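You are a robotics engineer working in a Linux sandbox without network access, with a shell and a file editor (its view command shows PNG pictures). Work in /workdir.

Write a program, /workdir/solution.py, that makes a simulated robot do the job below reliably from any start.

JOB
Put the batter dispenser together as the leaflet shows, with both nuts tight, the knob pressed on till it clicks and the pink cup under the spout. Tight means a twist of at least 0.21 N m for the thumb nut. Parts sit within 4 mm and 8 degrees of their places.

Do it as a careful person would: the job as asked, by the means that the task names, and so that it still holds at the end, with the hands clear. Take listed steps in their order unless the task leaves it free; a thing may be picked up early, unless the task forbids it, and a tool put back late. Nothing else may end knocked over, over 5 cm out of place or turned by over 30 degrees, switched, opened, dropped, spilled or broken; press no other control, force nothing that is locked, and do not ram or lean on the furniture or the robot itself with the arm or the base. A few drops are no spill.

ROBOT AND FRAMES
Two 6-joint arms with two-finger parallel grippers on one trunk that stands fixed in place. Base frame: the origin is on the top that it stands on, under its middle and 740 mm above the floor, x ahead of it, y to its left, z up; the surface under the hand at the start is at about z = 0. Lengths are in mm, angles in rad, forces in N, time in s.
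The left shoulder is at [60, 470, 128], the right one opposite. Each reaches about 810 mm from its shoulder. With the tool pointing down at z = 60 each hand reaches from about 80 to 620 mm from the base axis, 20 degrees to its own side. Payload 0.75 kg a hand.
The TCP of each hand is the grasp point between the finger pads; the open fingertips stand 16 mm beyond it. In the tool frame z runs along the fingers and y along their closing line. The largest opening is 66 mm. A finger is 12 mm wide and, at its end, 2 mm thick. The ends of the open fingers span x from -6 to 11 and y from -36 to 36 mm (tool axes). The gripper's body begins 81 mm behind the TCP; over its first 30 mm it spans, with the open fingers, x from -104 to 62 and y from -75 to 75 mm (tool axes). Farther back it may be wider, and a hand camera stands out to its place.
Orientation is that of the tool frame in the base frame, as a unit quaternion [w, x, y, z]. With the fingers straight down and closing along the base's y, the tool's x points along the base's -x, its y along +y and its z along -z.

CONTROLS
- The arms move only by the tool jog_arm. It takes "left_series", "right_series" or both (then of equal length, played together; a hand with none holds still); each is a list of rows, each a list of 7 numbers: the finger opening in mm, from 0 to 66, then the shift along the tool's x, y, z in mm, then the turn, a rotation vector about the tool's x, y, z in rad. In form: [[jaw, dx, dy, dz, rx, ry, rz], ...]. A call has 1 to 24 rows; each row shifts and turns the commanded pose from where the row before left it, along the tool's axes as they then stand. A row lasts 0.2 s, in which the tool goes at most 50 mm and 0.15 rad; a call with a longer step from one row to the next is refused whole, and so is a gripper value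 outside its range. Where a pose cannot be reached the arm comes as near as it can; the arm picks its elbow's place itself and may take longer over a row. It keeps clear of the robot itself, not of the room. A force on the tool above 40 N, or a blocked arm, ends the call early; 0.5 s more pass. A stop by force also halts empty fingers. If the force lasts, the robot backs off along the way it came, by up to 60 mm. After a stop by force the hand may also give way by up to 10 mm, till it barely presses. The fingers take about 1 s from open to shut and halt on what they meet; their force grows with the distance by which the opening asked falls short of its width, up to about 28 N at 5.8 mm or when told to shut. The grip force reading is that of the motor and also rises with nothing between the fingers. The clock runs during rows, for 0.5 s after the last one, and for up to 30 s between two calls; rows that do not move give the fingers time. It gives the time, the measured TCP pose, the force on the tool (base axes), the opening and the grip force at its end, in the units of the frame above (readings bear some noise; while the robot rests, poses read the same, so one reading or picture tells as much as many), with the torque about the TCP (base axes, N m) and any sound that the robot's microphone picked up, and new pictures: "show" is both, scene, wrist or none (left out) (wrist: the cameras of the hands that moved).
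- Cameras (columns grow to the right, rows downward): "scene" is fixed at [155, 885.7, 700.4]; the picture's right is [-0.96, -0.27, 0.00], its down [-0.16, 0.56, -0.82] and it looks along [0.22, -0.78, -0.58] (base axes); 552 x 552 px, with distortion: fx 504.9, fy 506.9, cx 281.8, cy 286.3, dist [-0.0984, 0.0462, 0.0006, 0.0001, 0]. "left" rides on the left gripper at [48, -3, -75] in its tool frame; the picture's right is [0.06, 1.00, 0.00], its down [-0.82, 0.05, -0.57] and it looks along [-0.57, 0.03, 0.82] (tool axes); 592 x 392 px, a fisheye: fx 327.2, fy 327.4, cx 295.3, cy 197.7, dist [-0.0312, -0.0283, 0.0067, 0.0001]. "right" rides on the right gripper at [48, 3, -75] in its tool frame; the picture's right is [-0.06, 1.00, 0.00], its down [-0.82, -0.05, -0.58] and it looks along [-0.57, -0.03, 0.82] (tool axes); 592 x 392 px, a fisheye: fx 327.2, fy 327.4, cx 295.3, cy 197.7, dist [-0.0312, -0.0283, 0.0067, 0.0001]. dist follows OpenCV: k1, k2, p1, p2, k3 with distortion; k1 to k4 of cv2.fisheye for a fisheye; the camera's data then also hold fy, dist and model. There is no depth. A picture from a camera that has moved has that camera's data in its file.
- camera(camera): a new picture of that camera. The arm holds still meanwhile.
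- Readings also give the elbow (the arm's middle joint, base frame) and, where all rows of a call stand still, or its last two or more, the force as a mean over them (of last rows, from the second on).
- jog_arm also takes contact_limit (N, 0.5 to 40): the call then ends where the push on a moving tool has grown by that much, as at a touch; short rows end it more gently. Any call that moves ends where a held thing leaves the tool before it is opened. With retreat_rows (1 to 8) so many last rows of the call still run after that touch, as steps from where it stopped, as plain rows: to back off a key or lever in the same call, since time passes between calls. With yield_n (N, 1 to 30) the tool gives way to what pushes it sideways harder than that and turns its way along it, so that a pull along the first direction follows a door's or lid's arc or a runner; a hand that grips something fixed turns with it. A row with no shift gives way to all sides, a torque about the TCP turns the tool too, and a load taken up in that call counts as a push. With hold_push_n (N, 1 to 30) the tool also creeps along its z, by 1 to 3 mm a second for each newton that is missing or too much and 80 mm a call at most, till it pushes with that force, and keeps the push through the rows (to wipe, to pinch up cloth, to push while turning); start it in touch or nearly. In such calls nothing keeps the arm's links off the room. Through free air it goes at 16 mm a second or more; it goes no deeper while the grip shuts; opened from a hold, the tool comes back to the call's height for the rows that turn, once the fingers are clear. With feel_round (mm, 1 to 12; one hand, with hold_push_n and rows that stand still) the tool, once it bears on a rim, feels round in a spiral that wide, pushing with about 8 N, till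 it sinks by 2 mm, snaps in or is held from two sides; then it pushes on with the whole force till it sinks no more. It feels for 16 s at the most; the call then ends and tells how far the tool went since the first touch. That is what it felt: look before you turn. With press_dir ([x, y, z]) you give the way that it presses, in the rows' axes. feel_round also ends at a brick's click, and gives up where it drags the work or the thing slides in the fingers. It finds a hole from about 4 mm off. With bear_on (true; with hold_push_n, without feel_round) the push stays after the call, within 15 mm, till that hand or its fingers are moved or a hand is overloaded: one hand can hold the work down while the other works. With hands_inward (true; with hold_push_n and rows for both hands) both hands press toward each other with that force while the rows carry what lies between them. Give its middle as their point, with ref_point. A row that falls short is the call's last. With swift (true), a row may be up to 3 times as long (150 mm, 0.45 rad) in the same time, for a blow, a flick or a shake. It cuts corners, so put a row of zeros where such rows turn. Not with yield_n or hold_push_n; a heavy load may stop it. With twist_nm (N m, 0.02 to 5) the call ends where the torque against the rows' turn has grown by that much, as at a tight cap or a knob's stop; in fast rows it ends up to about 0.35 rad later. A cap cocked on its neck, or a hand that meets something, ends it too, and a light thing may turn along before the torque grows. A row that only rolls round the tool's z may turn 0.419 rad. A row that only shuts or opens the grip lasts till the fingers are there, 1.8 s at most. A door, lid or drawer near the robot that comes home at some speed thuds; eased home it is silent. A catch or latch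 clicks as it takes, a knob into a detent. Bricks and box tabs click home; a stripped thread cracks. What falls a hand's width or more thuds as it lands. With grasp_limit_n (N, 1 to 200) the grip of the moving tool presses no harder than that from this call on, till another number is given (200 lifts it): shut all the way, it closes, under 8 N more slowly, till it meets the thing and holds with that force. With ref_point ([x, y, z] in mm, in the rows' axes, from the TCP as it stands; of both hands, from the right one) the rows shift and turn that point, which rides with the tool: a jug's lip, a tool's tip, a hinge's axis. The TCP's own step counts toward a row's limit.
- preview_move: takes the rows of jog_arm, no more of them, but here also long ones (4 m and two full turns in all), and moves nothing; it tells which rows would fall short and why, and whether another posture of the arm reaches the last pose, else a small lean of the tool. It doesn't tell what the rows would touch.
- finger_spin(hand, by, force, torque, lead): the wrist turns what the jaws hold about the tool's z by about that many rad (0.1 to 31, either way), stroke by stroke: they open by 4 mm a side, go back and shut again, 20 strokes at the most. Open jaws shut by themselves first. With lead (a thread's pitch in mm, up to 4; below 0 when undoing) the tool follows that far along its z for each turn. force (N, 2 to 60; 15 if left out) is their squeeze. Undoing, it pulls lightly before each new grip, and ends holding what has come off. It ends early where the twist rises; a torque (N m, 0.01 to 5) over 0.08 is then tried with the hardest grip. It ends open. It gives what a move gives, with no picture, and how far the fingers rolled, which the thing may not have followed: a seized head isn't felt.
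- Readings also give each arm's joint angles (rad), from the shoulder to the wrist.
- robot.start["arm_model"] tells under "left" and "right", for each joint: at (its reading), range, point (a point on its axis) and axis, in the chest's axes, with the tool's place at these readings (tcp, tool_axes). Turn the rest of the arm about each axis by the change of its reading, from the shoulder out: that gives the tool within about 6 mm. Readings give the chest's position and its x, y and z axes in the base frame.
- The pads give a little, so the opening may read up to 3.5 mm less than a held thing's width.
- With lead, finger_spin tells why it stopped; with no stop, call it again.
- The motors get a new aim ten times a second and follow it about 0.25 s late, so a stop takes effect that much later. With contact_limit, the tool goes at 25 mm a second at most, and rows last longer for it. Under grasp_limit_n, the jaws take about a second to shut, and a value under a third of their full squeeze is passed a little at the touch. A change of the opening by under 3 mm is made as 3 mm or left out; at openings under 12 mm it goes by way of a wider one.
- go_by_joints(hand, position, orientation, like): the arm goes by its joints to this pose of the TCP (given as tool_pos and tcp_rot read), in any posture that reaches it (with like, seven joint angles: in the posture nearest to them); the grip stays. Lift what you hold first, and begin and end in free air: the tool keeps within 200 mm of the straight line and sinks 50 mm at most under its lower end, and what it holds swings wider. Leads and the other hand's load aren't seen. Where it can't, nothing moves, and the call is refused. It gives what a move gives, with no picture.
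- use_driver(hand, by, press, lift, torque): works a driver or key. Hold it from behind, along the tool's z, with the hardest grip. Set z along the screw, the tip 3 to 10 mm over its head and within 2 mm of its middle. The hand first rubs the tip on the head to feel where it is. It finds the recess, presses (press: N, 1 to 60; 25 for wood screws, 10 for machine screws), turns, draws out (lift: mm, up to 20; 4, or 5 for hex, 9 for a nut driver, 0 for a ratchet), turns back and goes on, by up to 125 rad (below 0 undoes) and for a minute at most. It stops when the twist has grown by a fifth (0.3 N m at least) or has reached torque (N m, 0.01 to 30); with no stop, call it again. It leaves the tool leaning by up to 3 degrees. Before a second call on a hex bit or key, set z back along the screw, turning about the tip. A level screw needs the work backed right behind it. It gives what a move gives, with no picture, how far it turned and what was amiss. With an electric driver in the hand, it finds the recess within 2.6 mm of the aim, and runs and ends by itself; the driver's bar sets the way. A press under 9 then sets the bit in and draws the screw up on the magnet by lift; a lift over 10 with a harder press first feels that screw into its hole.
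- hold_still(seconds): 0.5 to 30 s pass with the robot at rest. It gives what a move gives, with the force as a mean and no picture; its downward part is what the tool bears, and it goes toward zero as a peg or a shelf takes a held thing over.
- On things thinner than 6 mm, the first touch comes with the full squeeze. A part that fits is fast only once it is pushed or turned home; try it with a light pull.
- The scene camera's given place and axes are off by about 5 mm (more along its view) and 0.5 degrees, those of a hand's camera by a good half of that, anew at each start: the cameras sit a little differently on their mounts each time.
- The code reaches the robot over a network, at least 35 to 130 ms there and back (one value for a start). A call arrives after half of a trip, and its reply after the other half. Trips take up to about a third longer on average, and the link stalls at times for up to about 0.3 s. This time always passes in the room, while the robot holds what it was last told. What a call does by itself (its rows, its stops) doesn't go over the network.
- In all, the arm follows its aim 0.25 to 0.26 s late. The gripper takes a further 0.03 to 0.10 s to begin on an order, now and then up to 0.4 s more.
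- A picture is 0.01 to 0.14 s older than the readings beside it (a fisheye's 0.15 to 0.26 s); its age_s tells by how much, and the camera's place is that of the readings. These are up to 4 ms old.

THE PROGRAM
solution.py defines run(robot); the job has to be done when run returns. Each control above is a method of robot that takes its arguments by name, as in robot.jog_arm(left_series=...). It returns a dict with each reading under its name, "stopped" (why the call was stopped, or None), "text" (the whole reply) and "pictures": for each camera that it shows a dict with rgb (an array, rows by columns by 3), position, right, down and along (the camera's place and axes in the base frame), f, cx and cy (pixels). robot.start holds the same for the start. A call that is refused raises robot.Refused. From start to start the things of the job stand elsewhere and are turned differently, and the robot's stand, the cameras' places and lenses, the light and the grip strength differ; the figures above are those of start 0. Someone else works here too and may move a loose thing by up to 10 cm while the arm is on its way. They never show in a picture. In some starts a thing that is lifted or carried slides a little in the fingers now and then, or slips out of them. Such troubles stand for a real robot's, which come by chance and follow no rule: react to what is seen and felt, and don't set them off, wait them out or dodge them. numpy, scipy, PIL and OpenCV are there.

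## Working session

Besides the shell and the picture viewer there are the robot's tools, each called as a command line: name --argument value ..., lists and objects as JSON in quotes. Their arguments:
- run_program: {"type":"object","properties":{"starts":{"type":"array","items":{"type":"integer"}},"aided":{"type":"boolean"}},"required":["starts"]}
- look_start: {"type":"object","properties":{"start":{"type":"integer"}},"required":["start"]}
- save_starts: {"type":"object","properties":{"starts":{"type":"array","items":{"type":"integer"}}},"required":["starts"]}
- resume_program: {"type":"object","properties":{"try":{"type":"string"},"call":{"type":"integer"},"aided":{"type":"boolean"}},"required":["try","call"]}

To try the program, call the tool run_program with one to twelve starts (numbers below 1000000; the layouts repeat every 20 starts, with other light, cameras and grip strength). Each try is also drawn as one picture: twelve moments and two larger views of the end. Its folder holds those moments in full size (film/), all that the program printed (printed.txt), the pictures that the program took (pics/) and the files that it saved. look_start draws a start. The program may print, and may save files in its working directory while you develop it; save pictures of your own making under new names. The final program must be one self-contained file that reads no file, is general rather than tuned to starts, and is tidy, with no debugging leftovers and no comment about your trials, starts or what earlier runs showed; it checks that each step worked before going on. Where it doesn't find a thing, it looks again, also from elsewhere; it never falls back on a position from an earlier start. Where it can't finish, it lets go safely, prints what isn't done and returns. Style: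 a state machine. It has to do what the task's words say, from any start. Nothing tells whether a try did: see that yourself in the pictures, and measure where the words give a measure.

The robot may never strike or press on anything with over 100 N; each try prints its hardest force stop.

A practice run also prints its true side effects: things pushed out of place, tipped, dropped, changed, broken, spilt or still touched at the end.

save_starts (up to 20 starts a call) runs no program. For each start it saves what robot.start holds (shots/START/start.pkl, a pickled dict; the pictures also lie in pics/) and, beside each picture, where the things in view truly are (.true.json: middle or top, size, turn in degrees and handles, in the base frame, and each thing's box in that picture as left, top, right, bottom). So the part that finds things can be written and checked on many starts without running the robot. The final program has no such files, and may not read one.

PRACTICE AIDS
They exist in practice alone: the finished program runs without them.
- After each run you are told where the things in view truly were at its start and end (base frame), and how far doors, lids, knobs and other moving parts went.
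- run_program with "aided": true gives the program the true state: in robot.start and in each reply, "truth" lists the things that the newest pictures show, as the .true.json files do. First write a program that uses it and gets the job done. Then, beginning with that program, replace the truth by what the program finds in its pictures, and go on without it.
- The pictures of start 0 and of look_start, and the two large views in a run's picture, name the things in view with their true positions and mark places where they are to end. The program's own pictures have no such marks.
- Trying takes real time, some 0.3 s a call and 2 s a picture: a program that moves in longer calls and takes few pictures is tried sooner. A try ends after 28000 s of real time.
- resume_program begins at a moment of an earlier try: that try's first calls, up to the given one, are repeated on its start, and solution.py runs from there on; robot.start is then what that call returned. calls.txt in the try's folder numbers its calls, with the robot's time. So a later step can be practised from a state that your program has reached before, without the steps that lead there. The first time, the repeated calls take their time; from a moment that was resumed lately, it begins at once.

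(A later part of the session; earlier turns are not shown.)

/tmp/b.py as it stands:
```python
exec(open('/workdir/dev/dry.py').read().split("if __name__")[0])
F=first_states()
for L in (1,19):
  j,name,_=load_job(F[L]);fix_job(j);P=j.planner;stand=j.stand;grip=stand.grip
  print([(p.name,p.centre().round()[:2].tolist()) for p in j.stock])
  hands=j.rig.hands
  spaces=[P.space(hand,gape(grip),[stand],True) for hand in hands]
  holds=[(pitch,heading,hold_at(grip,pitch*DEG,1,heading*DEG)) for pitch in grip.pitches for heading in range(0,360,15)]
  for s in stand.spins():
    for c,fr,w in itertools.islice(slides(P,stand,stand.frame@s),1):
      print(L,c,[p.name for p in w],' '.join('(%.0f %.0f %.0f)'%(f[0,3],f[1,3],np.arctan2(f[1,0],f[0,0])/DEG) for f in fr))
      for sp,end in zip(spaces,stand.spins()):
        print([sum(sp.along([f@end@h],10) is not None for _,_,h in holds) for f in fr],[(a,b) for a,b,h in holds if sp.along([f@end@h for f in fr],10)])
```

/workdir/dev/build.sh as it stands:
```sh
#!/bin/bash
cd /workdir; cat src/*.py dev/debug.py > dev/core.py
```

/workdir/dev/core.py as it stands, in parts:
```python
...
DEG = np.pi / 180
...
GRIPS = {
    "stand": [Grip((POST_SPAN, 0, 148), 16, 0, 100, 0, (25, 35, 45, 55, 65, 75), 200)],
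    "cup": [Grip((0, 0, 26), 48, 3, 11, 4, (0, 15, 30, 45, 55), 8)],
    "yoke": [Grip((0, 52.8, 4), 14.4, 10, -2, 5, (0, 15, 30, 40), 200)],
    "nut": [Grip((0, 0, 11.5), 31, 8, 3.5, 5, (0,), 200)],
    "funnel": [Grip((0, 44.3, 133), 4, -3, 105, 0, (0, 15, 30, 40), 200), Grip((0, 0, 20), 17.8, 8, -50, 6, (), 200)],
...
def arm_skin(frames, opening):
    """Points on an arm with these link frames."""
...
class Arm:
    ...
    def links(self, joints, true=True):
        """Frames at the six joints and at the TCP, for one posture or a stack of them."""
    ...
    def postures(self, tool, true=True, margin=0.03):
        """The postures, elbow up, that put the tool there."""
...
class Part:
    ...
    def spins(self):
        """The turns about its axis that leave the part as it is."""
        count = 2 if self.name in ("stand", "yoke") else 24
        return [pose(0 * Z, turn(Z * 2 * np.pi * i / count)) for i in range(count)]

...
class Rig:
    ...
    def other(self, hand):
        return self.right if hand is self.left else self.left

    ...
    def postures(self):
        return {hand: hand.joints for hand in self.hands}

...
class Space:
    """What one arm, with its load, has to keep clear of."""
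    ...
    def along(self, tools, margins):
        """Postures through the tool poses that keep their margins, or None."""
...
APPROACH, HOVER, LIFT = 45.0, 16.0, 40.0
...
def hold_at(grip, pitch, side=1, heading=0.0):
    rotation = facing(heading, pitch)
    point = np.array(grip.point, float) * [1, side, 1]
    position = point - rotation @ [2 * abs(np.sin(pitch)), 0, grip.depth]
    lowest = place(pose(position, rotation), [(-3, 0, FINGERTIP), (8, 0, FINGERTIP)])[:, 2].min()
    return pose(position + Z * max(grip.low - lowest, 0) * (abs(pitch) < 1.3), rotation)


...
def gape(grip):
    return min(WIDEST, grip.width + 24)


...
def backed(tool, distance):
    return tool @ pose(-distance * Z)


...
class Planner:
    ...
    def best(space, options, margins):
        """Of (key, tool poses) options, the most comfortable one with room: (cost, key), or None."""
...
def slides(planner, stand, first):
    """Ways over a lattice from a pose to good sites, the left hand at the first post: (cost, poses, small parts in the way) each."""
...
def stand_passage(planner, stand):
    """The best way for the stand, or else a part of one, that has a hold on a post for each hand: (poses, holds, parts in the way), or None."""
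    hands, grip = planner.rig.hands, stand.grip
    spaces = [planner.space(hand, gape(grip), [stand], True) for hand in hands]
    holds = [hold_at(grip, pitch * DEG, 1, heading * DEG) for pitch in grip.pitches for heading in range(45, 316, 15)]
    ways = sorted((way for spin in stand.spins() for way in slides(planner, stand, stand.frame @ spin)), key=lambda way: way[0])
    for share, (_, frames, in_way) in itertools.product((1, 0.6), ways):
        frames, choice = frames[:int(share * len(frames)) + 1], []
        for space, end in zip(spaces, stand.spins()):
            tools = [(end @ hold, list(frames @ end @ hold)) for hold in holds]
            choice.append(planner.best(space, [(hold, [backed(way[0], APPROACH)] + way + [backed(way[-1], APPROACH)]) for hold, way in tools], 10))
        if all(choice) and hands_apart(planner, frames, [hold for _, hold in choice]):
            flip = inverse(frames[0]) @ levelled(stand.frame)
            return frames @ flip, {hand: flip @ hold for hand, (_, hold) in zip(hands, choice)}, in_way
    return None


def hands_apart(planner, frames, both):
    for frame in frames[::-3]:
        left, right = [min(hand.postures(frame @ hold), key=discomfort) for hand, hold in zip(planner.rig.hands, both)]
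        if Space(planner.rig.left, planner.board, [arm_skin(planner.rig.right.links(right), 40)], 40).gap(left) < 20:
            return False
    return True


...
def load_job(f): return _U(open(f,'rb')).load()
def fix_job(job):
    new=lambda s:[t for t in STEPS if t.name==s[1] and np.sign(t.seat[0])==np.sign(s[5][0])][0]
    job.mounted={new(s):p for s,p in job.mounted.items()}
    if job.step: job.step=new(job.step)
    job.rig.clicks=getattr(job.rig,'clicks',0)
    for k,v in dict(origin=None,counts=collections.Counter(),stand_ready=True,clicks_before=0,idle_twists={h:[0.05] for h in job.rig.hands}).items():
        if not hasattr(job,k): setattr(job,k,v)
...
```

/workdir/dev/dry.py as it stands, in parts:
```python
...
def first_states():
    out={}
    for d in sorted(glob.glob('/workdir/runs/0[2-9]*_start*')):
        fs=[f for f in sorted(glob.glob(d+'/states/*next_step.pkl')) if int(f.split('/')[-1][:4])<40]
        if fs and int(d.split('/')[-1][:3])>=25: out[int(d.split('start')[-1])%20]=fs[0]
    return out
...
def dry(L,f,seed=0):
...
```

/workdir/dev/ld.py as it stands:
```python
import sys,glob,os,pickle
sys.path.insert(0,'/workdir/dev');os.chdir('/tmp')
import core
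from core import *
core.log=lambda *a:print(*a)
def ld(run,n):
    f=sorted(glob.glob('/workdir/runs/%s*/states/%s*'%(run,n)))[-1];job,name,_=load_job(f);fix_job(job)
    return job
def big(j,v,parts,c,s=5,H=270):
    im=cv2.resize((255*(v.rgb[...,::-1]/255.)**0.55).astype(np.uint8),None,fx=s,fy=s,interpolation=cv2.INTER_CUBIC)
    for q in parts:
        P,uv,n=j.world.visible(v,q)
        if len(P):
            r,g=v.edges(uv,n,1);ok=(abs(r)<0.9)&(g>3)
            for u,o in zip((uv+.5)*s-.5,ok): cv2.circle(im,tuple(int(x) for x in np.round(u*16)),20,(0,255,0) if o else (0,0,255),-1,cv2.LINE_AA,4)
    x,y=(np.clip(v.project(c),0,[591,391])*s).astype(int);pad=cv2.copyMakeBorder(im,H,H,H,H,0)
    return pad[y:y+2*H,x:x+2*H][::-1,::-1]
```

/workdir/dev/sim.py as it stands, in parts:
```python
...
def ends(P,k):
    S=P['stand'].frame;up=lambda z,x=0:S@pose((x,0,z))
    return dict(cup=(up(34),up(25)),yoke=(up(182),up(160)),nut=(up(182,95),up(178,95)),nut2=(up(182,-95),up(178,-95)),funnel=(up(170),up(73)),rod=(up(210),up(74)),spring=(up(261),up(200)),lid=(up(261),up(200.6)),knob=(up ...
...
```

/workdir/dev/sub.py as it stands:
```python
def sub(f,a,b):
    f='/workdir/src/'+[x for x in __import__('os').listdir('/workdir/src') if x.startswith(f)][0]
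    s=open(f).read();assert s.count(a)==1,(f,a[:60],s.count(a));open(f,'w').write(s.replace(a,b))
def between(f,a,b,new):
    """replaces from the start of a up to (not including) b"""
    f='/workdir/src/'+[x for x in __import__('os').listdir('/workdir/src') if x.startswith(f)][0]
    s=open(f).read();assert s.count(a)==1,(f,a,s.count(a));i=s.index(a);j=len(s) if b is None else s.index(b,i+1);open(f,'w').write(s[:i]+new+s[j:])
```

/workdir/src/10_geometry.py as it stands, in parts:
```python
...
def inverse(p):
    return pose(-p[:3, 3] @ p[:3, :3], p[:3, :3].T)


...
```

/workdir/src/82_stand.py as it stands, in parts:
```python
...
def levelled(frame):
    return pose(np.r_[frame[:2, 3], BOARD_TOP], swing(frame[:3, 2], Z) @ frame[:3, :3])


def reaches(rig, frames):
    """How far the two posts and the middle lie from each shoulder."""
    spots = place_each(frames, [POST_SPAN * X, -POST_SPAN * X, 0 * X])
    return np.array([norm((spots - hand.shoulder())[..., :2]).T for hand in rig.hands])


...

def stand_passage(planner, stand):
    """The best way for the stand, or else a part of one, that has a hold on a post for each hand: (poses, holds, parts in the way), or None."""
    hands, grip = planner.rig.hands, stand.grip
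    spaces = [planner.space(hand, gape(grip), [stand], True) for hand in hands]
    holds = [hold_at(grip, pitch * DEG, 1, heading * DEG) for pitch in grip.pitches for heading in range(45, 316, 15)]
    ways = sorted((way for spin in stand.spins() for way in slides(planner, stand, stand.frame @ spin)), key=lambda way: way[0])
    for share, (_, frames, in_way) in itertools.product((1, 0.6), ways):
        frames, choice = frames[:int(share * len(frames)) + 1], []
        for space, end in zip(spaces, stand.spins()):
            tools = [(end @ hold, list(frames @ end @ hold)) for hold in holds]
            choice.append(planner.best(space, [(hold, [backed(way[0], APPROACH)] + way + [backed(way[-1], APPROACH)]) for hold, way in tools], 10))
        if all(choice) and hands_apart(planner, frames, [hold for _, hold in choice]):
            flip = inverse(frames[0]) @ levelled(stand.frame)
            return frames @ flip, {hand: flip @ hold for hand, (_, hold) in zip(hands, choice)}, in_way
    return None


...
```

```bash
cd /workdir; cat src/90_job.py
```

```text
# -------------------------------------------------------------------------------- the job

# A part meets its guide with its foot at mouth, and ends with it at seat on its base. It has to be
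# lined up to within play; once it is less than caught above its seat, the guide keeps it on its way.
Step = collections.namedtuple("Step", "label name guide mouth base seat play caught")
STEPS = (
    Step("the cup in the ring", "cup", "stand", (0, 0, 34), "stand", (0, 0, 26), 0.7, 4),
    Step("the yoke on the posts", "yoke", "stand", (0, 0, STUD_TOP), "stand", (0, 0, POST_TOP), 0.5, 18),
    Step("the first nut tight", "nut", "stand", (POST_SPAN, 0, STUD_TOP), "stand", (POST_SPAN, 0, 168), 0.6, 10),
    Step("the second nut tight", "nut", "stand", (-POST_SPAN, 0, STUD_TOP), "stand", (-POST_SPAN, 0, 168), 0.6, 10),
    Step("the funnel in the yoke", "funnel", "yoke", (0, 0, 12), "yoke", (0, 0, YOKE_THICKNESS - FLANGE), 4, 22),
    Step("the rod in the funnel", "rod", "funnel", (0, 0, FUNNEL_TOP), "funnel", (0, 0, 0.5), 2.5, 20),
    Step("the spring over the rod", "spring", "rod", (0, 0, ROD_TOP), "rod", (0, 0, COLLAR_TOP), 0.8, 70),
    Step("the lid on the funnel", "lid", "rod", (0, 0, ROD_TOP), "funnel", (0, 0, FUNNEL_TOP - LID_SKIRT), 0.6, 12),
    Step("the knob pressed on", "knob", "rod", (0, 0, ROD_TOP), "rod", (0, 0, ROD_TOP - 10), 0.6, 6),
)
RELEASE_HEIGHT, FUNNEL_SHOULDER = dict(nut=7.0, spring=22.0), 17.0
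# At what height, or else at what push, the lowering of a part ends. The yoke would turn in the pads under a firm push.
LOWERING = dict(nut=(-2.5, 12), knob=(-2.5, 12), yoke=(9, 4))
THREAD_PITCH, LIGHT_GRIP, TIGHT, TWIST_AIM = 1.25, 8, 0.21, 0.31
SEARCH_ORDER = ("stand", "leaflet", "lid", "yoke", "funnel", "cup", "knob", "rod", "nut", "nut", "spring")
WORKPLACE, PATIENCE = np.array([300.0, 0, 0]), 10


class Job(Worker):
    """The state machine: each state is a method that returns the next state."""

    def __init__(self, robot):
        super().__init__(robot)
        self.stock = [Part(name) for name in SEARCH_ORDER]
        self.named = {part.name: part for part in self.stock}
        self.stand, self.mounted = self.named["stand"], {}
        self.step = self.part = self.plan = self.rest = self.origin = self.passage = None
        self.counts, self.eyes, self.stand_ready = collections.Counter(), [], False
        self.idle_twists, self.clicks_before = {hand: [0.05] for hand in self.rig.hands}, 0

    def advance(self, state):
        try:
            return state()
        except Trouble as trouble:
            print("Trouble in %s: %s" % (state.__name__, trouble))
            log("TROUBLE", trouble)
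            if state == self.give_up:
                return self.report
            return self.recover if self.count("troubles") <= PATIENCE else self.give_up

    def count(self, what):
        """Counts one more of something within the present step."""
        self.counts[what, len(self.mounted)] += 1
        return self.counts[what, len(self.mounted)]

    def mouth(self):
        guide, seat = self.named[self.step.guide].frame, self.seat()
        return pose(place(guide, self.step.mouth), swing(seat[:3, 2], guide[:3, 2]) @ seat[:3, :3])

    def seat(self, step=None):
        step = step or self.step
        return self.named[step.base].frame @ pose(step.seat)

    def built(self):
        return [self.stand] + list(self.mounted.values())

    def mates(self):
        names = (self.step.guide, self.step.base) + ("yoke",) * (self.step.name in ("nut", "rod")) + ("lid",) * (self.step.name == "knob")
        return [self.named[name] for name in dict.fromkeys(names)]

    def seating(self, step, part):
        """How far a part lies beside and above its seat, and how far it leans."""
        off = inverse(self.seat(step)) @ part.pose_at(self.rig.postures())
        askew = abs(np.arcsin(off[1, 0])) * POST_SPAN if part.name == "yoke" else 0
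        return norm(off[:2, 3]) + askew, off[2, 3], lean(off)

    def seated(self, step, part):
        beside, above, tilt = self.seating(step, part)
        return beside < 3.5 and abs(above) < 3 and tilt < 7 * DEG

    def caught(self):
        beside, above, tilt = self.seating(self.step, self.part)
        return beside < 4.5 and -4 < above < self.step.caught and tilt < 10 * DEG

    def put_on_seat(self, step, part, height=0.0):
        self.world.attach(part, self.named[step.base], pose(step.seat + height * Z), spread(0.4, 0.25, 0.002, 0.003))

    def shake_assembly(self, slide):
        """Allows for a slide of the stand, and for the play of the parts on it."""
        self.world.loosen_together(self.built(), spread(slide, 0, 0, slide / 150))
        for part in self.mounted.values():
            self.world.loosen_together([part], spread(0.1, 0.03, 0.005 * (part.name == "rod")))

    # ---- finding things

    def survey(self):
        """Looks over the table for all that is unknown or no longer in its place."""
        views = self.look_round(self.count("surveys") - 1)
        if self.board.frame is None and not self.finder.find_board(views):
            self.world.lose(self.board)
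            raise Trouble("the board is not in sight")
        if self.stand.frame is not None:
            self.shake_assembly(3)
        if self.stand.frame is None or not self.follow(views, self.built() + [self.board], spread(0, 0, 0), spread(6, 0, 0, 0.05)):
            self.find_assembly(views)
        for part in self.stock:
            if part not in self.built() and (part.frame is None or self.world.support(views, part)[0] < SEEN):
                self.finder.find(views, part)
        for part in self.stock:
            if part.frame is None and part.grip:
                self.seek(views, part)
        return self.next_step

    def find_assembly(self, views):
        """Finds the stand anew, and the mounted parts with it."""
        for part in self.built():
            self.world.lose(part)
        if not self.finder.find(views, self.stand):
            raise Trouble("the stand is not in sight")
        self.level(self.stand)
        self.stand_ready = self.stand_ready and bool(self.mounted)
        for _ in range(2):
            for step, part in self.mounted.items():
                self.put_on_seat(step, part)
            self.world.fit(views, self.built())
            if STEPS[2] not in self.mounted or self.world.support(views, self.mounted[STEPS[2]])[0] > 0.35:
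                break
            self.world.put(self.stand, self.stand.frame @ self.stand.spins()[1], spread(1, 0.2, 0.001, 0.005))

    def next_step(self):
        self.step = next((step for step in STEPS if step not in self.mounted), None)
        if self.step is None:
            return self.review
        if not self.stand_ready:
            return self.ready_stand
        if self.counts["approaches", len(self.mounted)] and self.part.frame is None:
            return self.search_guide
        loose = [part for part in self.stock if part.name == self.step.name and part not in self.mounted.values()]
        part = min([part for part in loose if part.frame is not None], default=None,
                   key=lambda part: norm(part.centre() - self.mouth()[:3, 3]))
        self.part = part or loose[0]
        if part is None or not self.inspect(part):
            raise Trouble("the %s is not in sight" % self.step.name)
        return self.assess

    def search_guide(self):
        """Looks for a part that has gone missing on its way: it may have stayed on its guide."""
        self.put_on_seat(self.step, self.part, 3)
        views = self.close_looks(self.part)
        self.shake_assembly(2)
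        self.world.fit(views, self.mates(), searches=(5,))
        guesses = [(0, shifted(self.seat(), height * Z)) for height in range(0, 21, 4)]
        if not self.finder.choose(views, self.part, guesses, (4,)):
            raise Trouble("the %s is not in sight" % self.step.name)
        return self.assess

    def assess(self):
        if self.step.name == "nut" and self.caught():
            return self.return_to_nut
        if self.seated(self.step, self.part) and (self.step.name != "knob" or self.rig.clicks > self.clicks_before):
            return self.step_done
        return self.choose_grasp

    # ---- the stand

    def ready_stand(self):
        """Sees to it that the stand is level and within reach of both hands."""
        if not self.inspect(self.stand):
            raise Trouble("the stand is not where it was")
        log("stand", describe(self.stand.frame), "reach %.0f" % out_of_reach(self.rig, self.stand.frame))
        fine = out_of_reach(self.rig, self.stand.frame) < 5 and lean(self.stand.frame) < 2 * DEG
        passage = None if fine or self.count("stand plans") > 9 else stand_passage(self.planner, self.stand)
        if passage is None:
            self.stand_ready = True
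            return self.next_step
        self.passage, holds, in_way = passage
        log("site", describe(self.passage[-1]), len(self.passage), [part.name for part in in_way])
        if in_way:
            self.part = in_way[0]
            return self.clear_site
        self.park(*self.rig.hands)
        self.slide(self.stand, self.passage, holds)
        return self.ready_stand

    def clear_site(self):
        part, planner = self.part, self.planner
        if not self.inspect(part):
            raise Trouble("the %s is not where it was" % part.name)
        keep_off = list(place_each(self.passage, self.stand.skin[::3]))
        found = planner.relay(part, planner.picks(part, part.frame, ANY_PITCH), part.centre(), np.any, keep_off)
        if found is None:
            raise Trouble("there is no way to move the %s" % part.name)
        self.plan, self.rest = found
        return self.pick

    # ---- fetching a part

    def direct_plan(self, at):
        release = shifted(self.seat(), RELEASE_HEIGHT.get(self.step.name, 0) * Z)
        return self.planner.transfer(self.part, self.planner.picks(self.part, at), self.mouth(), release)

    def stand_up_plan(self, at):
        if self.part.name not in SMALL:
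            return None
        return self.planner.relay(self.part, self.planner.picks(self.part, at, ANY_PITCH), WORKPLACE, self.direct_plan)

    def lay_down_plan(self, at):
        if self.part.name not in LYING or lean(at) < 50 * DEG:
            return None
        picks = self.planner.picks(self.part, at, ANY_PITCH)
        return self.planner.lay_down(self.part, picks, WORKPLACE, self.stand_up_plan if self.part.name == "nut" else self.direct_plan)

    def choose_grasp(self):
        """Plans to mount the part, or else to set it down where it can be taken better."""
        part = self.part
        self.plan, self.rest = self.direct_plan(part.frame), None
        if self.plan is None and self.count("relays") < 6:
            self.plan, self.rest = self.stand_up_plan(part.frame) or self.lay_down_plan(part.frame) or (None, None)
        if self.plan is None:
            raise Trouble("there is no way to take the %s" % part.name)
        log("plan", self.plan.hand.name, "%.2f" % self.plan.cost, "pitch %.0f" % (angle_between(self.plan.hold[:3, 2], -Z) / DEG), None if self.rest is None else self.rest[:3, 3])
        return self.pick

    def pick(self):
        part, hand = self.part, self.plan.hand
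        part.grip, self.origin = self.plan.grip, part.frame
        self.grasp(part, hand, self.plan.hold)
        if part.name == "knob" and self.stand_ready and self.caught():
            self.eyes = [hand]
            return self.press
        self.rise(hand, LIFT)
        self.follow_load(part, [hand])
        return self.approach if self.rest is None else self.put_by

    def put_by(self):
        self.stand_on_board(self.part, self.rest @ self.plan.spin)
        return self.next_step

    # ---- putting it in its place

    def watch_load(self, slide=0.7):
        self.shake_assembly(slide)
        views = self.follow_load(self.part, self.eyes, self.mates())
        if max(self.world.support([view], mate)[0] for mate in self.mates() for view in views) < SEEN:
            raise Trouble("the stand is not where it was")

    def hover(self, frame, tolerance):
        part = self.part
        miss = self.rig.settle(part.holder, frame @ self.plan.spin @ inverse(part.frame), part.frame[:3, 3], tolerance, 0.02 * tolerance, 10)
        log("   lined up miss %.2f" % miss, describe(inverse(frame @ self.plan.spin) @ part.holder.now() @ part.frame))

    def approach(self):
        """Brings the part right over its guide, under the eyes of both hands; each new try aims a little aside."""
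        part, hand, tries = self.part, self.plan.hand, self.count("approaches") - 1
        self.reach(hand, shifted(self.mouth() @ self.plan.spin, HOVER * Z) @ inverse(part.frame))
        eye = self.watch([self.rig.other(hand)], self.mouth()[:3, 3] + 8 * Z, [part] + self.mates(),
                         [place(hand.now(), hand.mount[:3, 3])], radius=max(part.reach, 25))
        self.eyes, aside = [hand] + [eye] * bool(eye), turn(Z * 2.4 * tries) @ X * 1.2 * (tries > 1)
        for height in (7.0, 2.0) if self.step.play < 2 else (5.0,):
            self.watch_load()
            self.hover(shifted(self.mouth(), height * Z + aside), self.step.play * (1 + (height > 6)))
        return self.insert

    def insert(self):
        step, part, hand = self.step, self.part, self.plan.hand
        mouth, end = self.mouth(), shifted(self.seat(), RELEASE_HEIGHT.get(step.name, 0) * Z)
        mouth[:2, 3] = place(hand.now(), part.frame[:3, 3])[:2]
        guided = 0 if step.name == "spring" else step.caught - RELEASE_HEIGHT.get(step.name, 0)
        if step.name == "funnel":
            mouth = shifted(end, (FUNNEL_SHOULDER + 2) * Z)
            self.rig.glide(hand, shifted(mouth, 6 * Z) @ self.plan.spin @ inverse(part.frame), 10)
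            self.watch_load()
            self.hover(shifted(self.seat(), (FUNNEL_SHOULDER + 3) * Z), 0.5)
        self.lower(part, mouth @ self.plan.spin, end @ self.plan.spin, guided, *LOWERING.get(step.name, (1,)))
        if step.name in ("nut", "lid", "knob") and self.seating(step, part)[1] > self.mouth()[2, 3] - self.seat()[2, 3] - 3:
            self.rig.push(hand, 5, 6, feel_round=3)
            if step.name == "lid":
                self.lower(part, self.mouth() @ self.plan.spin, end @ self.plan.spin, guided, 1)
        self.watch_load(2)
        log("   seating", np.array(self.seating(step, part)) / [1, 1, DEG])
        if not self.caught():
            raise Trouble("the %s does not go on" % part.name)
        return {"nut": self.start_nut, "knob": self.press}.get(step.name, self.release)

    def release(self):
        self.let_go(self.plan.hand, release_gape(self.part.grip))
        return self.check

    def seen_on_seat(self, views, step, part, others):
        self.put_on_seat(step, part)
        self.world.loosen_together([part], spread(0, 0, 0.02 * (part.name == "rod")))
        seen = self.follow(views, [part] + others, spread(0.5, 0.3, 0.003, 0.003), spread(4, 5, 0.1, 0.05))
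        log("check", part.name, round(seen, 2), np.array(self.seating(step, part)) / [1, 1, DEG])
        return seen and self.seated(step, part)

    def check(self):
        """Makes sure that the part has ended on its seat."""
        step, part, views = self.step, self.part, self.look(self.eyes)
        self.shake_assembly(1.5)
        truth_line(self, part.name, "stand")
        if not self.seen_on_seat(views, step, part, self.mates()):
            raise Trouble("the %s is not seen on its seat" % part.name)
        return self.step_done

    def step_done(self):
        self.mounted[self.step], self.clicks_before = self.part, self.rig.clicks
        if self.part.name != "rod":
            self.put_on_seat(self.step, self.part)
        return self.next_step

    # ---- the nuts

    def start_nut(self):
        """Frees the room for the first stroke, which is made with the nut held fast and bearing on its stud."""
        hand = self.plan.hand
        self.park(self.rig.other(hand))
        self.eyes, at = [hand], hand.now() @ self.part.frame
        self.lower(self.part, shifted(at, 10 * Z), at, 10, -6)
        self.put_on_seat(self.step, self.part, RELEASE_HEIGHT["nut"])
        return self.stroke

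    def return_to_nut(self):
        """Takes up a nut that is on its stud already."""
        picks = self.planner.picks(self.part, self.part.frame)
        if not picks:
            raise Trouble("there is no way to take the nut")
        self.plan, hand = picks[0], picks[0].hand
        self.park(self.rig.other(hand))
        self.close_in(self.part, hand, self.plan.hold)
        self.eyes = [hand]
        return self.regrip

    def roll_room(self, hand, sense):
        """How far the hand can roll round the nut in this sense."""
        space, step = self.planner.space(hand, release_gape(self.part.grip), [self.part]), -np.eye(6)[5] * hand.side * sense
        least = min(space.gap(hand.joints) - 0.5, 0)
        return next(angle for angle in np.arange(0, 7, 0.1) for joints in [hand.joints + (angle + 0.1) * step]
                    if joints[5] * step[5] > 2.85 or space.gap(joints) < (least if angle < 0.5 else 0))

    def nut_height(self):
        return max(self.seating(self.step, self.part)[1], 0)

    def twist(self, hand):
        """The twist on the nut: the reading, less what the wrist needs to turn freely."""
        return hand.twist - max(np.median(self.idle_twists[hand]), 0.03)

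    def stroke(self):
        """Runs the nut down with a grip so light that it slips when the nut bears."""
        hand, height = self.plan.hand, self.nut_height()
        if self.count("strokes") % 20 == 0:
            raise Trouble("the nut does not run down")
        room = self.roll_room(hand, 1)
        while room > 0.05:
            angle = min(room, max((height - 1) / THREAD_PITCH * 2 * np.pi, 1.0))
            self.rig.roll(hand, angle)
            room, height = room - angle, height - THREAD_PITCH * angle / (2 * np.pi)
            self.put_on_seat(self.step, self.part, max(height, 0))
            log("   stroke %.1f twist %.2f height %.1f" % (angle, hand.twist, height), hand.force)
            if height > 1.5:
                self.idle_twists[hand].append(hand.twist)
            elif self.twist(hand) > 0.08 or height < -0.6:
                return self.tighten
        return self.regrip

    def nut_hold(self):
        """The tool's pose round the nut on its stud, at the roll that it has now."""
        axis, now = self.seat(), self.plan.hand.now()
        return pose(place(axis, (self.nut_height() + 22) * Z), swing(now[:3, 2], -axis[:3, 2]) @ now[:3, :3])

    def regrip(self):
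        """Opens, rolls back and centres the fingers on the nut again."""
        part, hand, rig = self.part, self.plan.hand, self.rig
        rig.set_jaws([hand], release_gape(part.grip))
        if hand.now()[2, 3] < self.nut_hold()[2, 3] - 3:
            rig.settle(hand, shifted(self.nut_hold(), 2 * Z), 10 * Z, 2, 0.06, 4)
        room, views = self.roll_room(hand, -1), []
        for _ in range(2):
            rig.roll(hand, -room / 2)
            views.append(rig.picture(hand))
        height = self.nut_height()
        self.shake_assembly(2)
        self.world.loosen(hand, 8 * hand.UNREST)
        self.put_on_seat(self.step, part, height)
        if not self.follow(views, self.mates() + [part], spread(0, 0, 0)) or self.world.support(views, part)[0] < 0.35:
            raise Trouble("the nut is not seen on its stud")
        log("   nut", describe(inverse(self.seat()) @ part.frame), "hand", describe(inverse(self.nut_hold()) @ hand.now()), "stand", self.stand.frame[:3, 3])
        rig.settle(hand, self.nut_hold(), 10 * Z, 0.6)
        rig.relax(hand)
        rig.set_jaws([hand], 0, LIGHT_GRIP)
        if not self.grips(hand, part):
            raise Trouble("the fingers missed the nut")
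        return self.stroke

    def tighten(self):
        """Turns on with the full grip, in small steps, till the twist stays high."""
        hand, twists = self.plan.hand, [0.1]
        self.rig.set_jaws([hand], 0)
        room = self.roll_room(hand, 1)
        while room > 0.15 and len(twists) < 40:
            angle = 0.04 if twists[-1] > 0.08 else 0.15
            self.rig.roll(hand, angle)
            room -= angle
            twists.append(self.twist(hand))
            if np.mean(twists[-3:]) > TWIST_AIM or np.mean(twists[-15:]) > 1.2 * TIGHT:
                log("   twists", np.round(100 * np.array(twists)))
                return self.release
        log("   twists", np.round(100 * np.array(twists)))
        return self.regrip

    # ---- the knob

    def press(self):
        for force in (18, 24, 30, 30):
            if self.rig.clicks == self.clicks_before:
                self.rig.push(self.plan.hand, force, 24)
                log("   press", force, self.rig.clicks, np.array(self.seating(self.step, self.part)))
        if self.rig.clicks == self.clicks_before:
            raise Trouble("the knob does not click")
        return self.release

    # ---- trouble, and the end

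    def recover(self):
        """Frees the hands, or gets a part that is still held ready for another try."""
        for hand in self.rig.hands:
            part = self.load(hand)
            if part and not self.grips(hand, part):
                self.world.lose(part)
            elif part and not (self.stand_ready and part.name in ("nut", "knob") and self.caught()):
                self.rise(hand, 25)
                if self.refind_load(part) and self.rest is None and self.count("retries") % 4:
                    return self.approach
                return self.put_down
            if hand.jaw < WIDEST or self.planner.space(hand, WIDEST).gap(hand.joints) < 15:
                self.let_go(hand, min(max(hand.opening + 16, hand.jaw), WIDEST))
        return self.survey

    def put_down(self):
        """Puts a held part back where it came from, or else on a free place."""
        part, planner = self.part, self.planner
        held = [Plan(0, part.holder, part.grip, inverse(part.frame))]
        plan, rest = planner.putting_by(part, held, self.origin), self.origin
        if plan is None:
            plan, rest = planner.relay(part, held, place(part.holder.now(), 0 * Z), np.any) or (self.plan._replace(spin=np.eye(4)), rest)
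        self.stand_on_board(part, rest @ plan.spin)
        return self.survey

    def review(self):
        """Looks whether the parts that lie loose in the dispenser are still in place."""
        if self.count("reviews") < 3:
            for step in (STEPS[0], STEPS[7]):
                part = self.mounted[step]
                views = self.close_looks(part)
                self.shake_assembly(1.5)
                if views and not self.seen_on_seat(views, step, part, [self.named[step.base]]):
                    del self.mounted[step]
                    return self.next_step
        return self.finish

    def give_up(self):
        for hand in self.rig.hands:
            if self.load(hand) and self.grips(hand, self.load(hand)):
                self.put_down()
            elif hand.jaw == 0:
                self.let_go(hand, WIDEST)
        return self.finish

    def finish(self):
        self.park(*self.rig.hands)
        return self.report

    def report(self):
        missing = [step.label for step in STEPS if step not in self.mounted]
        print("Not done: " + ", ".join(missing) if missing else "The dispenser is put together.")


def run(robot):
    job = Job(robot)
    state = job.survey
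    while state:
        state = job.advance(state)
```

```bash
cd /workdir; python3 - <<'E'
exec(open('dev/sub.py').read())
sub('82',"for heading in range(45, 316, 15)]","for heading in range(0, 360, 15)]")
sub('82',"itertools.product((1, 0.6), ways)","itertools.product((1, 0.6, 0.35), ways)")
E
dev/build.sh; export OMP_NUM_THREADS=1; (time python3 /tmp/a.py 1 ) 2>&1 | tail -6 & (time python3 /tmp/a.py 19) 2>&1 | tail -6; wait; sed -n 1,129p src/30_parts.py | grep -n -i -A3 "stand" | head -60
```

```text
1 1s ['nut', 'spring'] [45, 35] (515 -97 -2|671) (515 -112 -12|671) (530 -127 -22|681) (530 -127 -32|673) (530 -127 -42|669) (530 -127 -52|667) (515 -112 -62|648) (500 -97 -62|627) (485 -82 -62|605) (470 -67 -62|584) (455 -67 -62|575) (440 -52 -72|558) (425 -37 -62|539) (410 -37 -62|528) (395 -37 -62|517) (380 -37 -62|507) (365 -37 -62|499)

real	0m1.705s
user	0m1.582s
sys	0m0.074s
19 none 9.122434854507446

real	0m9.528s
user	0m9.157s
sys	0m0.133s
10:COLOURS = dict(leaflet="pale", stand="pale", yoke="blue", lid="blue", funnel="steel", rod="red", knob="red", cup="pink",
11-               nut="black", spring="glint")
12-
13-# The pads take a part at a point that lies depth beyond the TCP, with their tips above low, or by up to rise higher.
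--
17:    "stand": [Grip((POST_SPAN, 0, 148), 16, 0, 100, 0, (25, 35, 45, 55, 65, 75), 200)],
18-    "cup": [Grip((0, 0, 26), 48, 3, 11, 4, (0, 15, 30, 45, 55), 8)],
19-    "yoke": [Grip((0, 52.8, 4), 14.4, 10, -2, 5, (0, 15, 30, 40), 200)],
20-    "nut": [Grip((0, 0, 11.5), 31, 8, 3.5, 5, (0,), 200)],
--
44:def stand_solids():
45-    post = [(0, PLATE_TOP), (7.9, PLATE_TOP), (7.9, POST_TOP), (3.85, POST_TOP), (3.85, 179.5), (3, STUD_TOP), (0, STUD_TOP)]
46-    return [Slab((115, 65, 7.5), 17.5 * Z, 2), tube(21.6, 24.7, 7.5, PLATE_TOP * Z),
47-            Lathe(post, POST_SPAN * X, soft=(4,)), Lathe(post, -POST_SPAN * X, soft=(4,))]
--
84:SOLIDS = dict(board=board_solids, leaflet=leaflet_solids, stand=stand_solids, cup=cup_solids, yoke=yoke_solids, nut=nut_solids,
85-              funnel=funnel_solids, rod=rod_solids, spring=spring_solids, lid=lid_solids, knob=knob_solids)
86-
87-
```

```bash
cd /workdir; export OMP_NUM_THREADS=1; sed -i 's/for L in (1,19)/for L in (19,)/; s/itertools.islice(slides(P,stand,stand.frame@s),1)/itertools.islice(slides(P,stand,stand.frame@s),2)/' /tmp/b.py; python3 /tmp/b.py; ls shots/19/pics
```

```text
[('stand', [532.0, -44.0]), ('leaflet', [683.0, 333.0]), ('lid', [230.0, -301.0]), ('yoke', [349.0, 316.0]), ('funnel', [431.0, -330.0]), ('cup', [230.0, -172.0]), ('knob', [365.0, 223.0]), ('rod', [468.0, -155.0]), ('nut', [496.0, 248.0]), ('nut', [253.0, 118.0]), ('spring', [394.0, -250.0])]
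19 4.777258654832706 [] (527 -43 171) (527 -43 161) (527 -43 151) (527 -43 141) (527 -28 131) (512 -13 121) (497 2 121) (482 17 111) (467 17 111) (452 2 101) (437 2 101) (422 2 101) (407 2 101) (392 2 91) (377 2 81) (362 2 81)
[48, 54, 55, 56, 60, 64, 75, 76, 77, 77, 77, 78, 78, 79, 76, 77] [(25, 135), (25, 150), (25, 165), (25, 180), (35, 135), (35, 150), (35, 165), (35, 180), (45, 135), (45, 150), (45, 165), (45, 180)]
[18, 21, 26, 23, 20, 14, 10, 16, 20, 25, 36, 40, 48, 54, 66, 69] []
19 5.006688560894227 [] (527 -43 171) (527 -43 161) (527 -43 151) (527 -43 141) (527 -28 131) (512 -13 121) (497 2 121) (482 17 111) (467 17 111) (452 17 101) (437 17 101) (422 17 91) (407 17 81) (392 17 71) (377 17 71) (362 17 71) (347 17 61)
[48, 54, 55, 56, 60, 64, 75, 76, 77, 76, 77, 78, 76, 77, 78, 78, 79] [(25, 150), (25, 165), (25, 180), (35, 150), (35, 165), (35, 180), (45, 150), (45, 165), (45, 180)]
[18, 21, 26, 23, 20, 14, 10, 16, 20, 32, 36, 45, 54, 65, 71, 73, 76] []
19 6.507231153387769 [] (527 -43 -9) (512 -28 -9) (497 -13 -9) (482 2 -9) (467 17 1) (452 17 1) (437 17 1) (422 17 1) (407 32 11) (392 32 21) (377 32 31) (377 32 41) (362 32 51) (347 17 61)
[3, 7, 11, 16, 24, 31, 34, 42, 55, 61, 75, 75, 76, 79] []
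[47, 53, 57, 58, 58, 63, 67, 73, 69, 74, 75, 73, 75, 76] [(25, 180), (25, 195), (25, 210), (25, 225), (25, 240), (25, 255), (25, 270), (25, 285), (35, 180), (35, 195), (35, 210), (35, 225), (35, 240), (35, 255), (35, 270), (35, 285), (45, 225), (45, 240), (45, 255), (45, 270), (55, 165), (65, 165), (75, 165), (75, 195), (75, 225), (75, 240)]
19 6.724399627329652 [] (527 -43 -9) (512 -28 -9) (497 -13 -9) (482 2 -9) (467 17 1) (452 17 1) (437 17 1) (422 17 1) (407 32 11) (392 32 21) (377 32 31) (377 32 41) (377 32 51) (377 32 61) (377 17 71) (362 2 81)
[3, 7, 11, 16, 24, 31, 34, 42, 55, 61, 75, 75, 77, 78, 78, 77] []
[47, 53, 57, 58, 58, 63, 67, 73, 69, 74, 75, 73, 73, 75, 71, 69] [(25, 180), (25, 195), (25, 210), (25, 225), (25, 240), (25, 255), (35, 180), (35, 195), (35, 210), (35, 225), (35, 240), (35, 255), (45, 225)]
000_left.json
000_left.png
000_left.true.json
000_right.json
000_right.png
000_right.true.json
000_scene.json
000_scene.png
000_scene.true.json
```

```bash
cd /workdir; python3 - <<'E'
exec(open('dev/sub.py').read())
sub('82',"itertools.product((1, 0.6, 0.35), ways)","itertools.product((1, 0.6, 0.35, 0.2), ways)")
E
dev/build.sh; export OMP_NUM_THREADS=1; (time python3 /tmp/a.py 19,2,7,8 ) 2>&1 | tail -8 & (time python3 /tmp/a.py 9,12,13,3,4) 2>&1 | tail -9; wait
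```

```text
9 1s [] [25, 25] (273 -101 6|593) (273 -101 -4|577) (273 -101 -14|562) (258 -86 -24|530) (273 -71 -34|506) (258 -56 -44|478) (258 -41 -54|457) (258 -41 -64|453) (258 -56 -74|467) (273 -71 -84|489)
12 1s [] [55, 25] (506 -13 3|724) (491 -13 13|700) (476 -13 23|675) (461 -13 33|648) (446 2 43|610) (431 17 53|572) (416 17 53|561) (401 17 53|550) (386 17 63|523) (371 17 73|497) (356 2 83|485)
13 1s ['cup', 'nut'] [35, 25] (462 -128 4|679) (462 -113 -6|651) (462 -98 -16|625) (447 -83 -26|594) (447 -68 -36|581) (447 -68 -46|569) (447 -68 -56|568) (432 -68 -56|559) (417 -68 -56|551) (402 -53 -66|531) (387 -53 -76|527) (372 -38 -86|513) (357 -23 -86|493) (342 -23 -86|484)
3 1s [] [25, 35] (384 63 162|654) (369 48 152|617) (354 48 142|591) (339 48 142|582) (324 48 132|557) (309 33 122|520) (309 33 112|505) (294 33 102|484) (294 33 92|474) (294 33 82|466)
4 1s ['cup', 'knob'] [25, 25] (462 36 88|575) (447 21 98|566) (447 6 98|556) (447 -9 98|545) (432 -9 98|534) (417 -9 98|524) (402 -9 98|513) (387 -9 98|503) (372 -9 98|493)

real	0m5.630s
user	0m5.426s
sys	0m0.132s
19 none 11.169331312179565
2 1s ['cup'] [25, 25] (287 103 -1|592) (272 103 -1|589) (272 88 9|559) (257 88 19|540) (242 88 29|524) (257 88 39|516) (272 88 39|519) (287 88 49|515) (302 88 49|520) (317 88 49|526) (317 73 59|508) (332 58 59|501) (332 43 59|487) (317 28 59|476)
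7 1s [] [25, 25] (241 17 11|516) (241 17 21|500) (241 17 31|484) (256 17 41|475) (256 17 51|459) (256 17 61|444) (256 17 71|433) (271 17 81|442) (286 17 81|449)
8 1s ['cup', 'knob'] [45, 35] (496 7 6|700) (481 7 16|676) (466 7 16|665) (451 7 26|639) (451 7 36|623) (451 7 46|607) (466 7 56|601) (466 7 66|585) (451 7 76|558) (436 -8 66|572) (421 -23 66|572) (406 -38 66|573) (391 -23 76|537) (376 -8 86|503) (361 -8 86|493)

real	0m14.787s
user	0m14.426s
sys	0m0.163s
```

```bash
cd /workdir; export OMP_NUM_THREADS=1; cat > /tmp/c.py <<'E'
exec(open('/workdir/dev/dry.py').read().split("if __name__")[0])
F=first_states()
for L in (19,):
  j,name,_=load_job(F[L]);fix_job(j);P=j.planner;stand=j.stand;grip=stand.grip
  hands=j.rig.hands
  spaces=[P.space(hand,gape(grip),[stand],True) for hand in hands]
  holds=[(pitch,heading,hold_at(grip,pitch*DEG,1,heading*DEG)) for pitch in grip.pitches for heading in range(0,360,15)]
  for s in stand.spins():
    for c,fr,w in itertools.islice(slides(P,stand,stand.frame@s),1):
      print(L,c)
      for sp,end in zip(spaces,stand.spins()):
        for n in (1,3,5,8):
          print(sp.hand.name,n,[(a,b) for a,b,h in holds if sp.along([backed(fr[0]@end@h,APPROACH)]+[f@end@h for f in fr[:n]]+[backed(fr[n-1]@end@h,APPROACH)],10)][:30])
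      for n in (3,5,8):
        frames=fr[:n];choice=[]
        for space, end in zip(spaces, stand.spins()):
            tools = [(end @ hold, list(frames @ end @ hold)) for _,_,hold in holds]
            choice.append(P.best(space, [(hold, [backed(way[0], APPROACH)] + way + [backed(way[-1], APPROACH)]) for hold, way in tools], 10))
        print(n,[c and round(c[0],2) for c in choice], all(choice) and hands_apart(P,frames,[h for _,h in choice]))
E
python3 /tmp/c.py
```

```text
19 4.777258654832706
left 1 [(25, 105), (25, 120), (25, 135), (25, 150), (25, 165), (35, 90), (35, 105), (35, 120), (35, 135), (35, 150), (35, 165), (35, 180), (45, 75), (45, 90), (45, 105), (45, 120), (45, 135), (45, 150), (45, 165), (45, 180), (45, 195), (55, 75), (55, 90), (55, 105), (55, 120), (55, 135), (55, 150), (55, 165), (55, 180), (55, 195)]
left 3 [(25, 120), (25, 135), (25, 150), (25, 165), (35, 105), (35, 120), (35, 135), (35, 150), (35, 165), (35, 180), (45, 90), (45, 105), (45, 120), (45, 135), (45, 150), (45, 165), (45, 180), (45, 195), (55, 90), (55, 105), (55, 120), (55, 165), (55, 180), (55, 195), (65, 90), (65, 105), (65, 120), (65, 180), (65, 195), (75, 90)]
left 5 [(25, 120), (25, 135), (25, 150), (25, 165), (35, 120), (35, 135), (35, 150), (35, 165), (35, 180), (45, 120), (45, 135), (45, 150), (45, 165), (45, 180), (45, 195), (55, 105), (55, 120), (55, 195), (65, 105), (65, 120), (65, 195), (75, 120), (75, 195)]
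left 8 [(25, 120), (25, 135), (25, 150), (25, 165), (35, 120), (35, 135), (35, 150), (35, 165), (35, 180), (45, 120), (45, 135), (45, 150), (45, 165), (45, 180), (55, 120), (65, 120)]
right 1 [(45, 30), (45, 45), (45, 60), (55, 15), (55, 30), (55, 45), (55, 60), (55, 75), (65, 0), (65, 75), (65, 90), (75, 0), (75, 75), (75, 90)]
right 3 [(45, 30), (45, 45), (45, 60), (55, 15), (55, 30), (55, 75)]
right 5 [(45, 45)]
right 8 []
3 [np.float64(0.06), np.float64(0.1)] True
5 [np.float64(0.12), np.float64(0.16)] False
8 [np.float64(0.16), None] False
19 6.507231153387769
left 1 [(65, 330), (75, 345)]
left 3 [(75, 345)]
left 5 [(75, 345)]
left 8 [(75, 345)]
right 1 [(25, 180), (25, 195), (25, 210), (25, 225), (25, 240), (25, 255), (25, 270), (25, 285), (25, 300), (35, 165), (35, 180), (35, 195), (35, 210), (35, 225), (35, 240), (35, 255), (35, 270), (35, 285), (35, 300), (45, 165), (45, 180), (45, 195), (45, 210), (45, 225), (45, 240), (45, 255), (45, 270), (45, 315), (55, 165), (55, 180)]
right 3 [(25, 180), (25, 195), (25, 210), (25, 225), (25, 240), (25, 255), (25, 270), (25, 285), (25, 300), (35, 180), (35, 195), (35, 210), (35, 225), (35, 240), (35, 255), (35, 270), (35, 285), (35, 300), (45, 180), (45, 195), (45, 210), (45, 225), (45, 240), (45, 255), (45, 270), (45, 315), (55, 165), (55, 180), (55, 195), (55, 210)]
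right 5 [(25, 180), (25, 195), (25, 210), (25, 225), (25, 240), (25, 255), (25, 270), (25, 285), (25, 300), (35, 180), (35, 195), (35, 210), (35, 225), (35, 240), (35, 255), (35, 270), (35, 285), (35, 300), (45, 180), (45, 195), (45, 210), (45, 225), (45, 240), (45, 255), (45, 270), (55, 165), (55, 180), (55, 195), (55, 210), (55, 225)]
right 8 [(25, 180), (25, 195), (25, 210), (25, 225), (25, 240), (25, 255), (25, 270), (25, 285), (25, 300), (35, 180), (35, 195), (35, 210), (35, 225), (35, 240), (35, 255), (35, 270), (35, 285), (35, 300), (45, 180), (45, 195), (45, 210), (45, 225), (45, 240), (45, 255), (45, 270), (45, 315), (55, 165), (55, 180), (55, 195), (55, 210)]
3 [np.float64(0.74), np.float64(0.01)] False
5 [np.float64(0.66), np.float64(0.02)] False
8 [np.float64(0.66), np.float64(0.0)] False
```

View /workdir/shots/19/pics/000_scene.png

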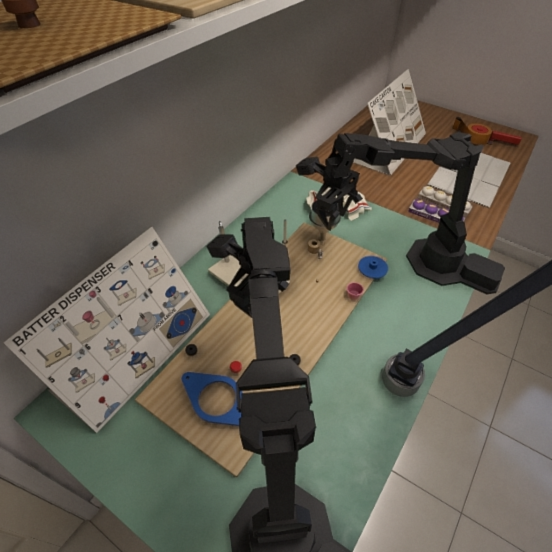

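```bash
cd /workdir; python3 - <<'E'
s=open('src/82_stand.py').read()
a=s.index('def stand_passage')
s=s[:a]+'''def post_holds(planner, spaces, frames, ends):
    """A hold for each hand on its post that serves through all the poses, or None. The hand that reaches farther chooses first."""
    grip, chosen, clear = GRIPS["stand"][0], {}, []
    holds = [hold_at(grip, pitch * DEG, 1, heading * DEG) for pitch in grip.pitches for heading in range(0, 360, 15)]
    samples = frames[np.linspace(0, len(frames) - 1, 2 + len(frames) // 4).astype(int)]
    for side in np.argsort(-reaches(planner.rig, frames[0]).diagonal()):
        hand, options = planner.rig.hands[side], []
        for hold in ends[side] @ holds:
            if all(space.along([frame @ hold], 20) for space, frame in zip(clear, samples)):
                options.append((hold, [backed(frames[0] @ hold, APPROACH), *(frames @ hold), backed(frames[-1] @ hold, APPROACH)]))
        found = planner.best(spaces[side], options, 10)
        if not found:
            return None
        chosen[hand] = found[1]
        arms = [hand.links(min(hand.postures(tool), key=discomfort)) for tool in samples @ found[1]]
        clear = [Space(planner.rig.other(hand), planner.board, [arm_skin(arm, gape(grip))], gape(grip)) for arm in arms]
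    return chosen


def stand_passage(planner, stand):
    """The best way for the stand, or else the first part of one, that the hands can follow: (poses, holds, parts in the way), or None."""
    spaces = [planner.space(hand, gape(stand.grip), [stand], True) for hand in planner.rig.hands]
    ways = sorted((way for spin in stand.spins() for way in slides(planner, stand, stand.frame @ spin)), key=lambda way: way[0])
    for share, (_, frames, in_way) in itertools.product((1, 0.6, 0.35, 0.2), ways):
        frames = frames[:int(share * len(frames)) + 1]
        holds = len(frames) > 1 and post_holds(planner, spaces, frames, stand.spins())
        if holds:
            flip = inverse(frames[0]) @ levelled(stand.frame)
            return frames @ flip, {hand: flip @ hold for hand, hold in holds.items()}, in_way
    return None


'''
open('src/82_stand.py','w').write(s)
E
dev/build.sh; export OMP_NUM_THREADS=1; (time python3 /tmp/a.py 19,2,7,8,1 ) 2>&1 | tail -9 & (time python3 /tmp/a.py 9,12,13,3,4) 2>&1 | tail -9; wait
```

```text
9 1s ['nut'] [25, 25] (273 -101 6|593) (273 -101 -4|577) (273 -101 -14|562) (258 -86 -24|530) (273 -71 -34|506) (258 -56 -44|478) (258 -41 -54|457) (258 -41 -64|453) (258 -41 -74|453) (273 -41 -84|462) (288 -41 -84|469)
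12 1s [] [55, 35] (506 -13 3|724) (491 -13 13|700) (476 -13 23|675) (461 -13 33|648) (446 2 43|610) (431 17 53|572) (416 17 53|561) (401 17 53|550) (386 17 63|523) (371 17 73|497) (356 2 83|485)
13 1s ['nut'] [35, 25] (462 -128 4|679) (462 -113 -6|651) (462 -98 -16|625) (447 -83 -26|594) (447 -68 -36|581) (447 -68 -46|569) (447 -68 -56|568) (432 -68 -56|559) (417 -68 -56|551) (402 -53 -66|531) (387 -53 -76|527) (387 -38 -76|515) (372 -23 -76|494)
3 1s [] [25, 35] (384 63 162|612) (369 63 172|590) (354 63 -178|569) (354 63 -168|554) (354 48 -158|545) (339 33 -148|530) (324 18 -138|515) (324 18 -128|498) (324 18 -118|482)
4 1s ['cup', 'knob'] [25, 25] (462 36 88|575) (447 21 98|566) (447 6 98|556) (447 -9 98|545) (432 -9 98|534) (417 -9 98|524) (402 -9 98|513) (387 -9 98|503) (372 -9 98|493)

real	0m4.940s
user	0m4.758s
sys	0m0.144s
19 6s [] [45, 45] (527 -43 171|698) (512 -43 171|686) (497 -43 171|674) (482 -43 171|662) (467 -43 171|650) (452 -43 -179|651)
2 1s ['cup'] [25, 25] (287 103 -1|592) (272 103 -1|589) (272 88 9|559) (257 88 19|540) (242 88 29|524) (257 88 39|516) (272 88 39|519) (287 88 49|515) (302 88 49|520) (317 88 49|526) (317 88 59|522) (302 88 69|515) (287 73 79|497) (287 58 89|489) (287 43 89|476)
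7 1s [] [25, 25] (241 17 11|516) (241 17 21|500) (241 17 31|484) (256 17 41|475) (256 17 51|459) (256 17 61|444) (256 17 71|433) (271 17 81|442) (286 17 81|449)
8 1s ['cup', 'knob'] [45, 35] (496 7 6|700) (481 7 16|676) (466 7 16|665) (451 7 26|639) (451 7 36|623) (451 7 46|607) (466 7 56|601) (466 7 66|585) (451 7 76|558) (436 -8 66|572) (421 -23 66|572) (406 -38 66|573) (391 -23 76|537) (376 -8 86|503) (361 -8 86|493)
1 1s ['nut', 'spring'] [45, 35] (515 -97 -2|671) (515 -112 -12|671) (530 -127 -22|681) (530 -127 -32|673) (530 -127 -42|669) (530 -127 -52|667) (515 -112 -62|648) (500 -97 -62|627) (485 -82 -62|605) (470 -67 -62|584) (455 -67 -62|575) (440 -52 -72|558) (425 -37 -62|539) (410 -37 -62|528) (395 -37 -62|517) (380 -37 -62|507) (365 -37 -62|499)

real	0m10.640s
user	0m10.475s
sys	0m0.124s
```

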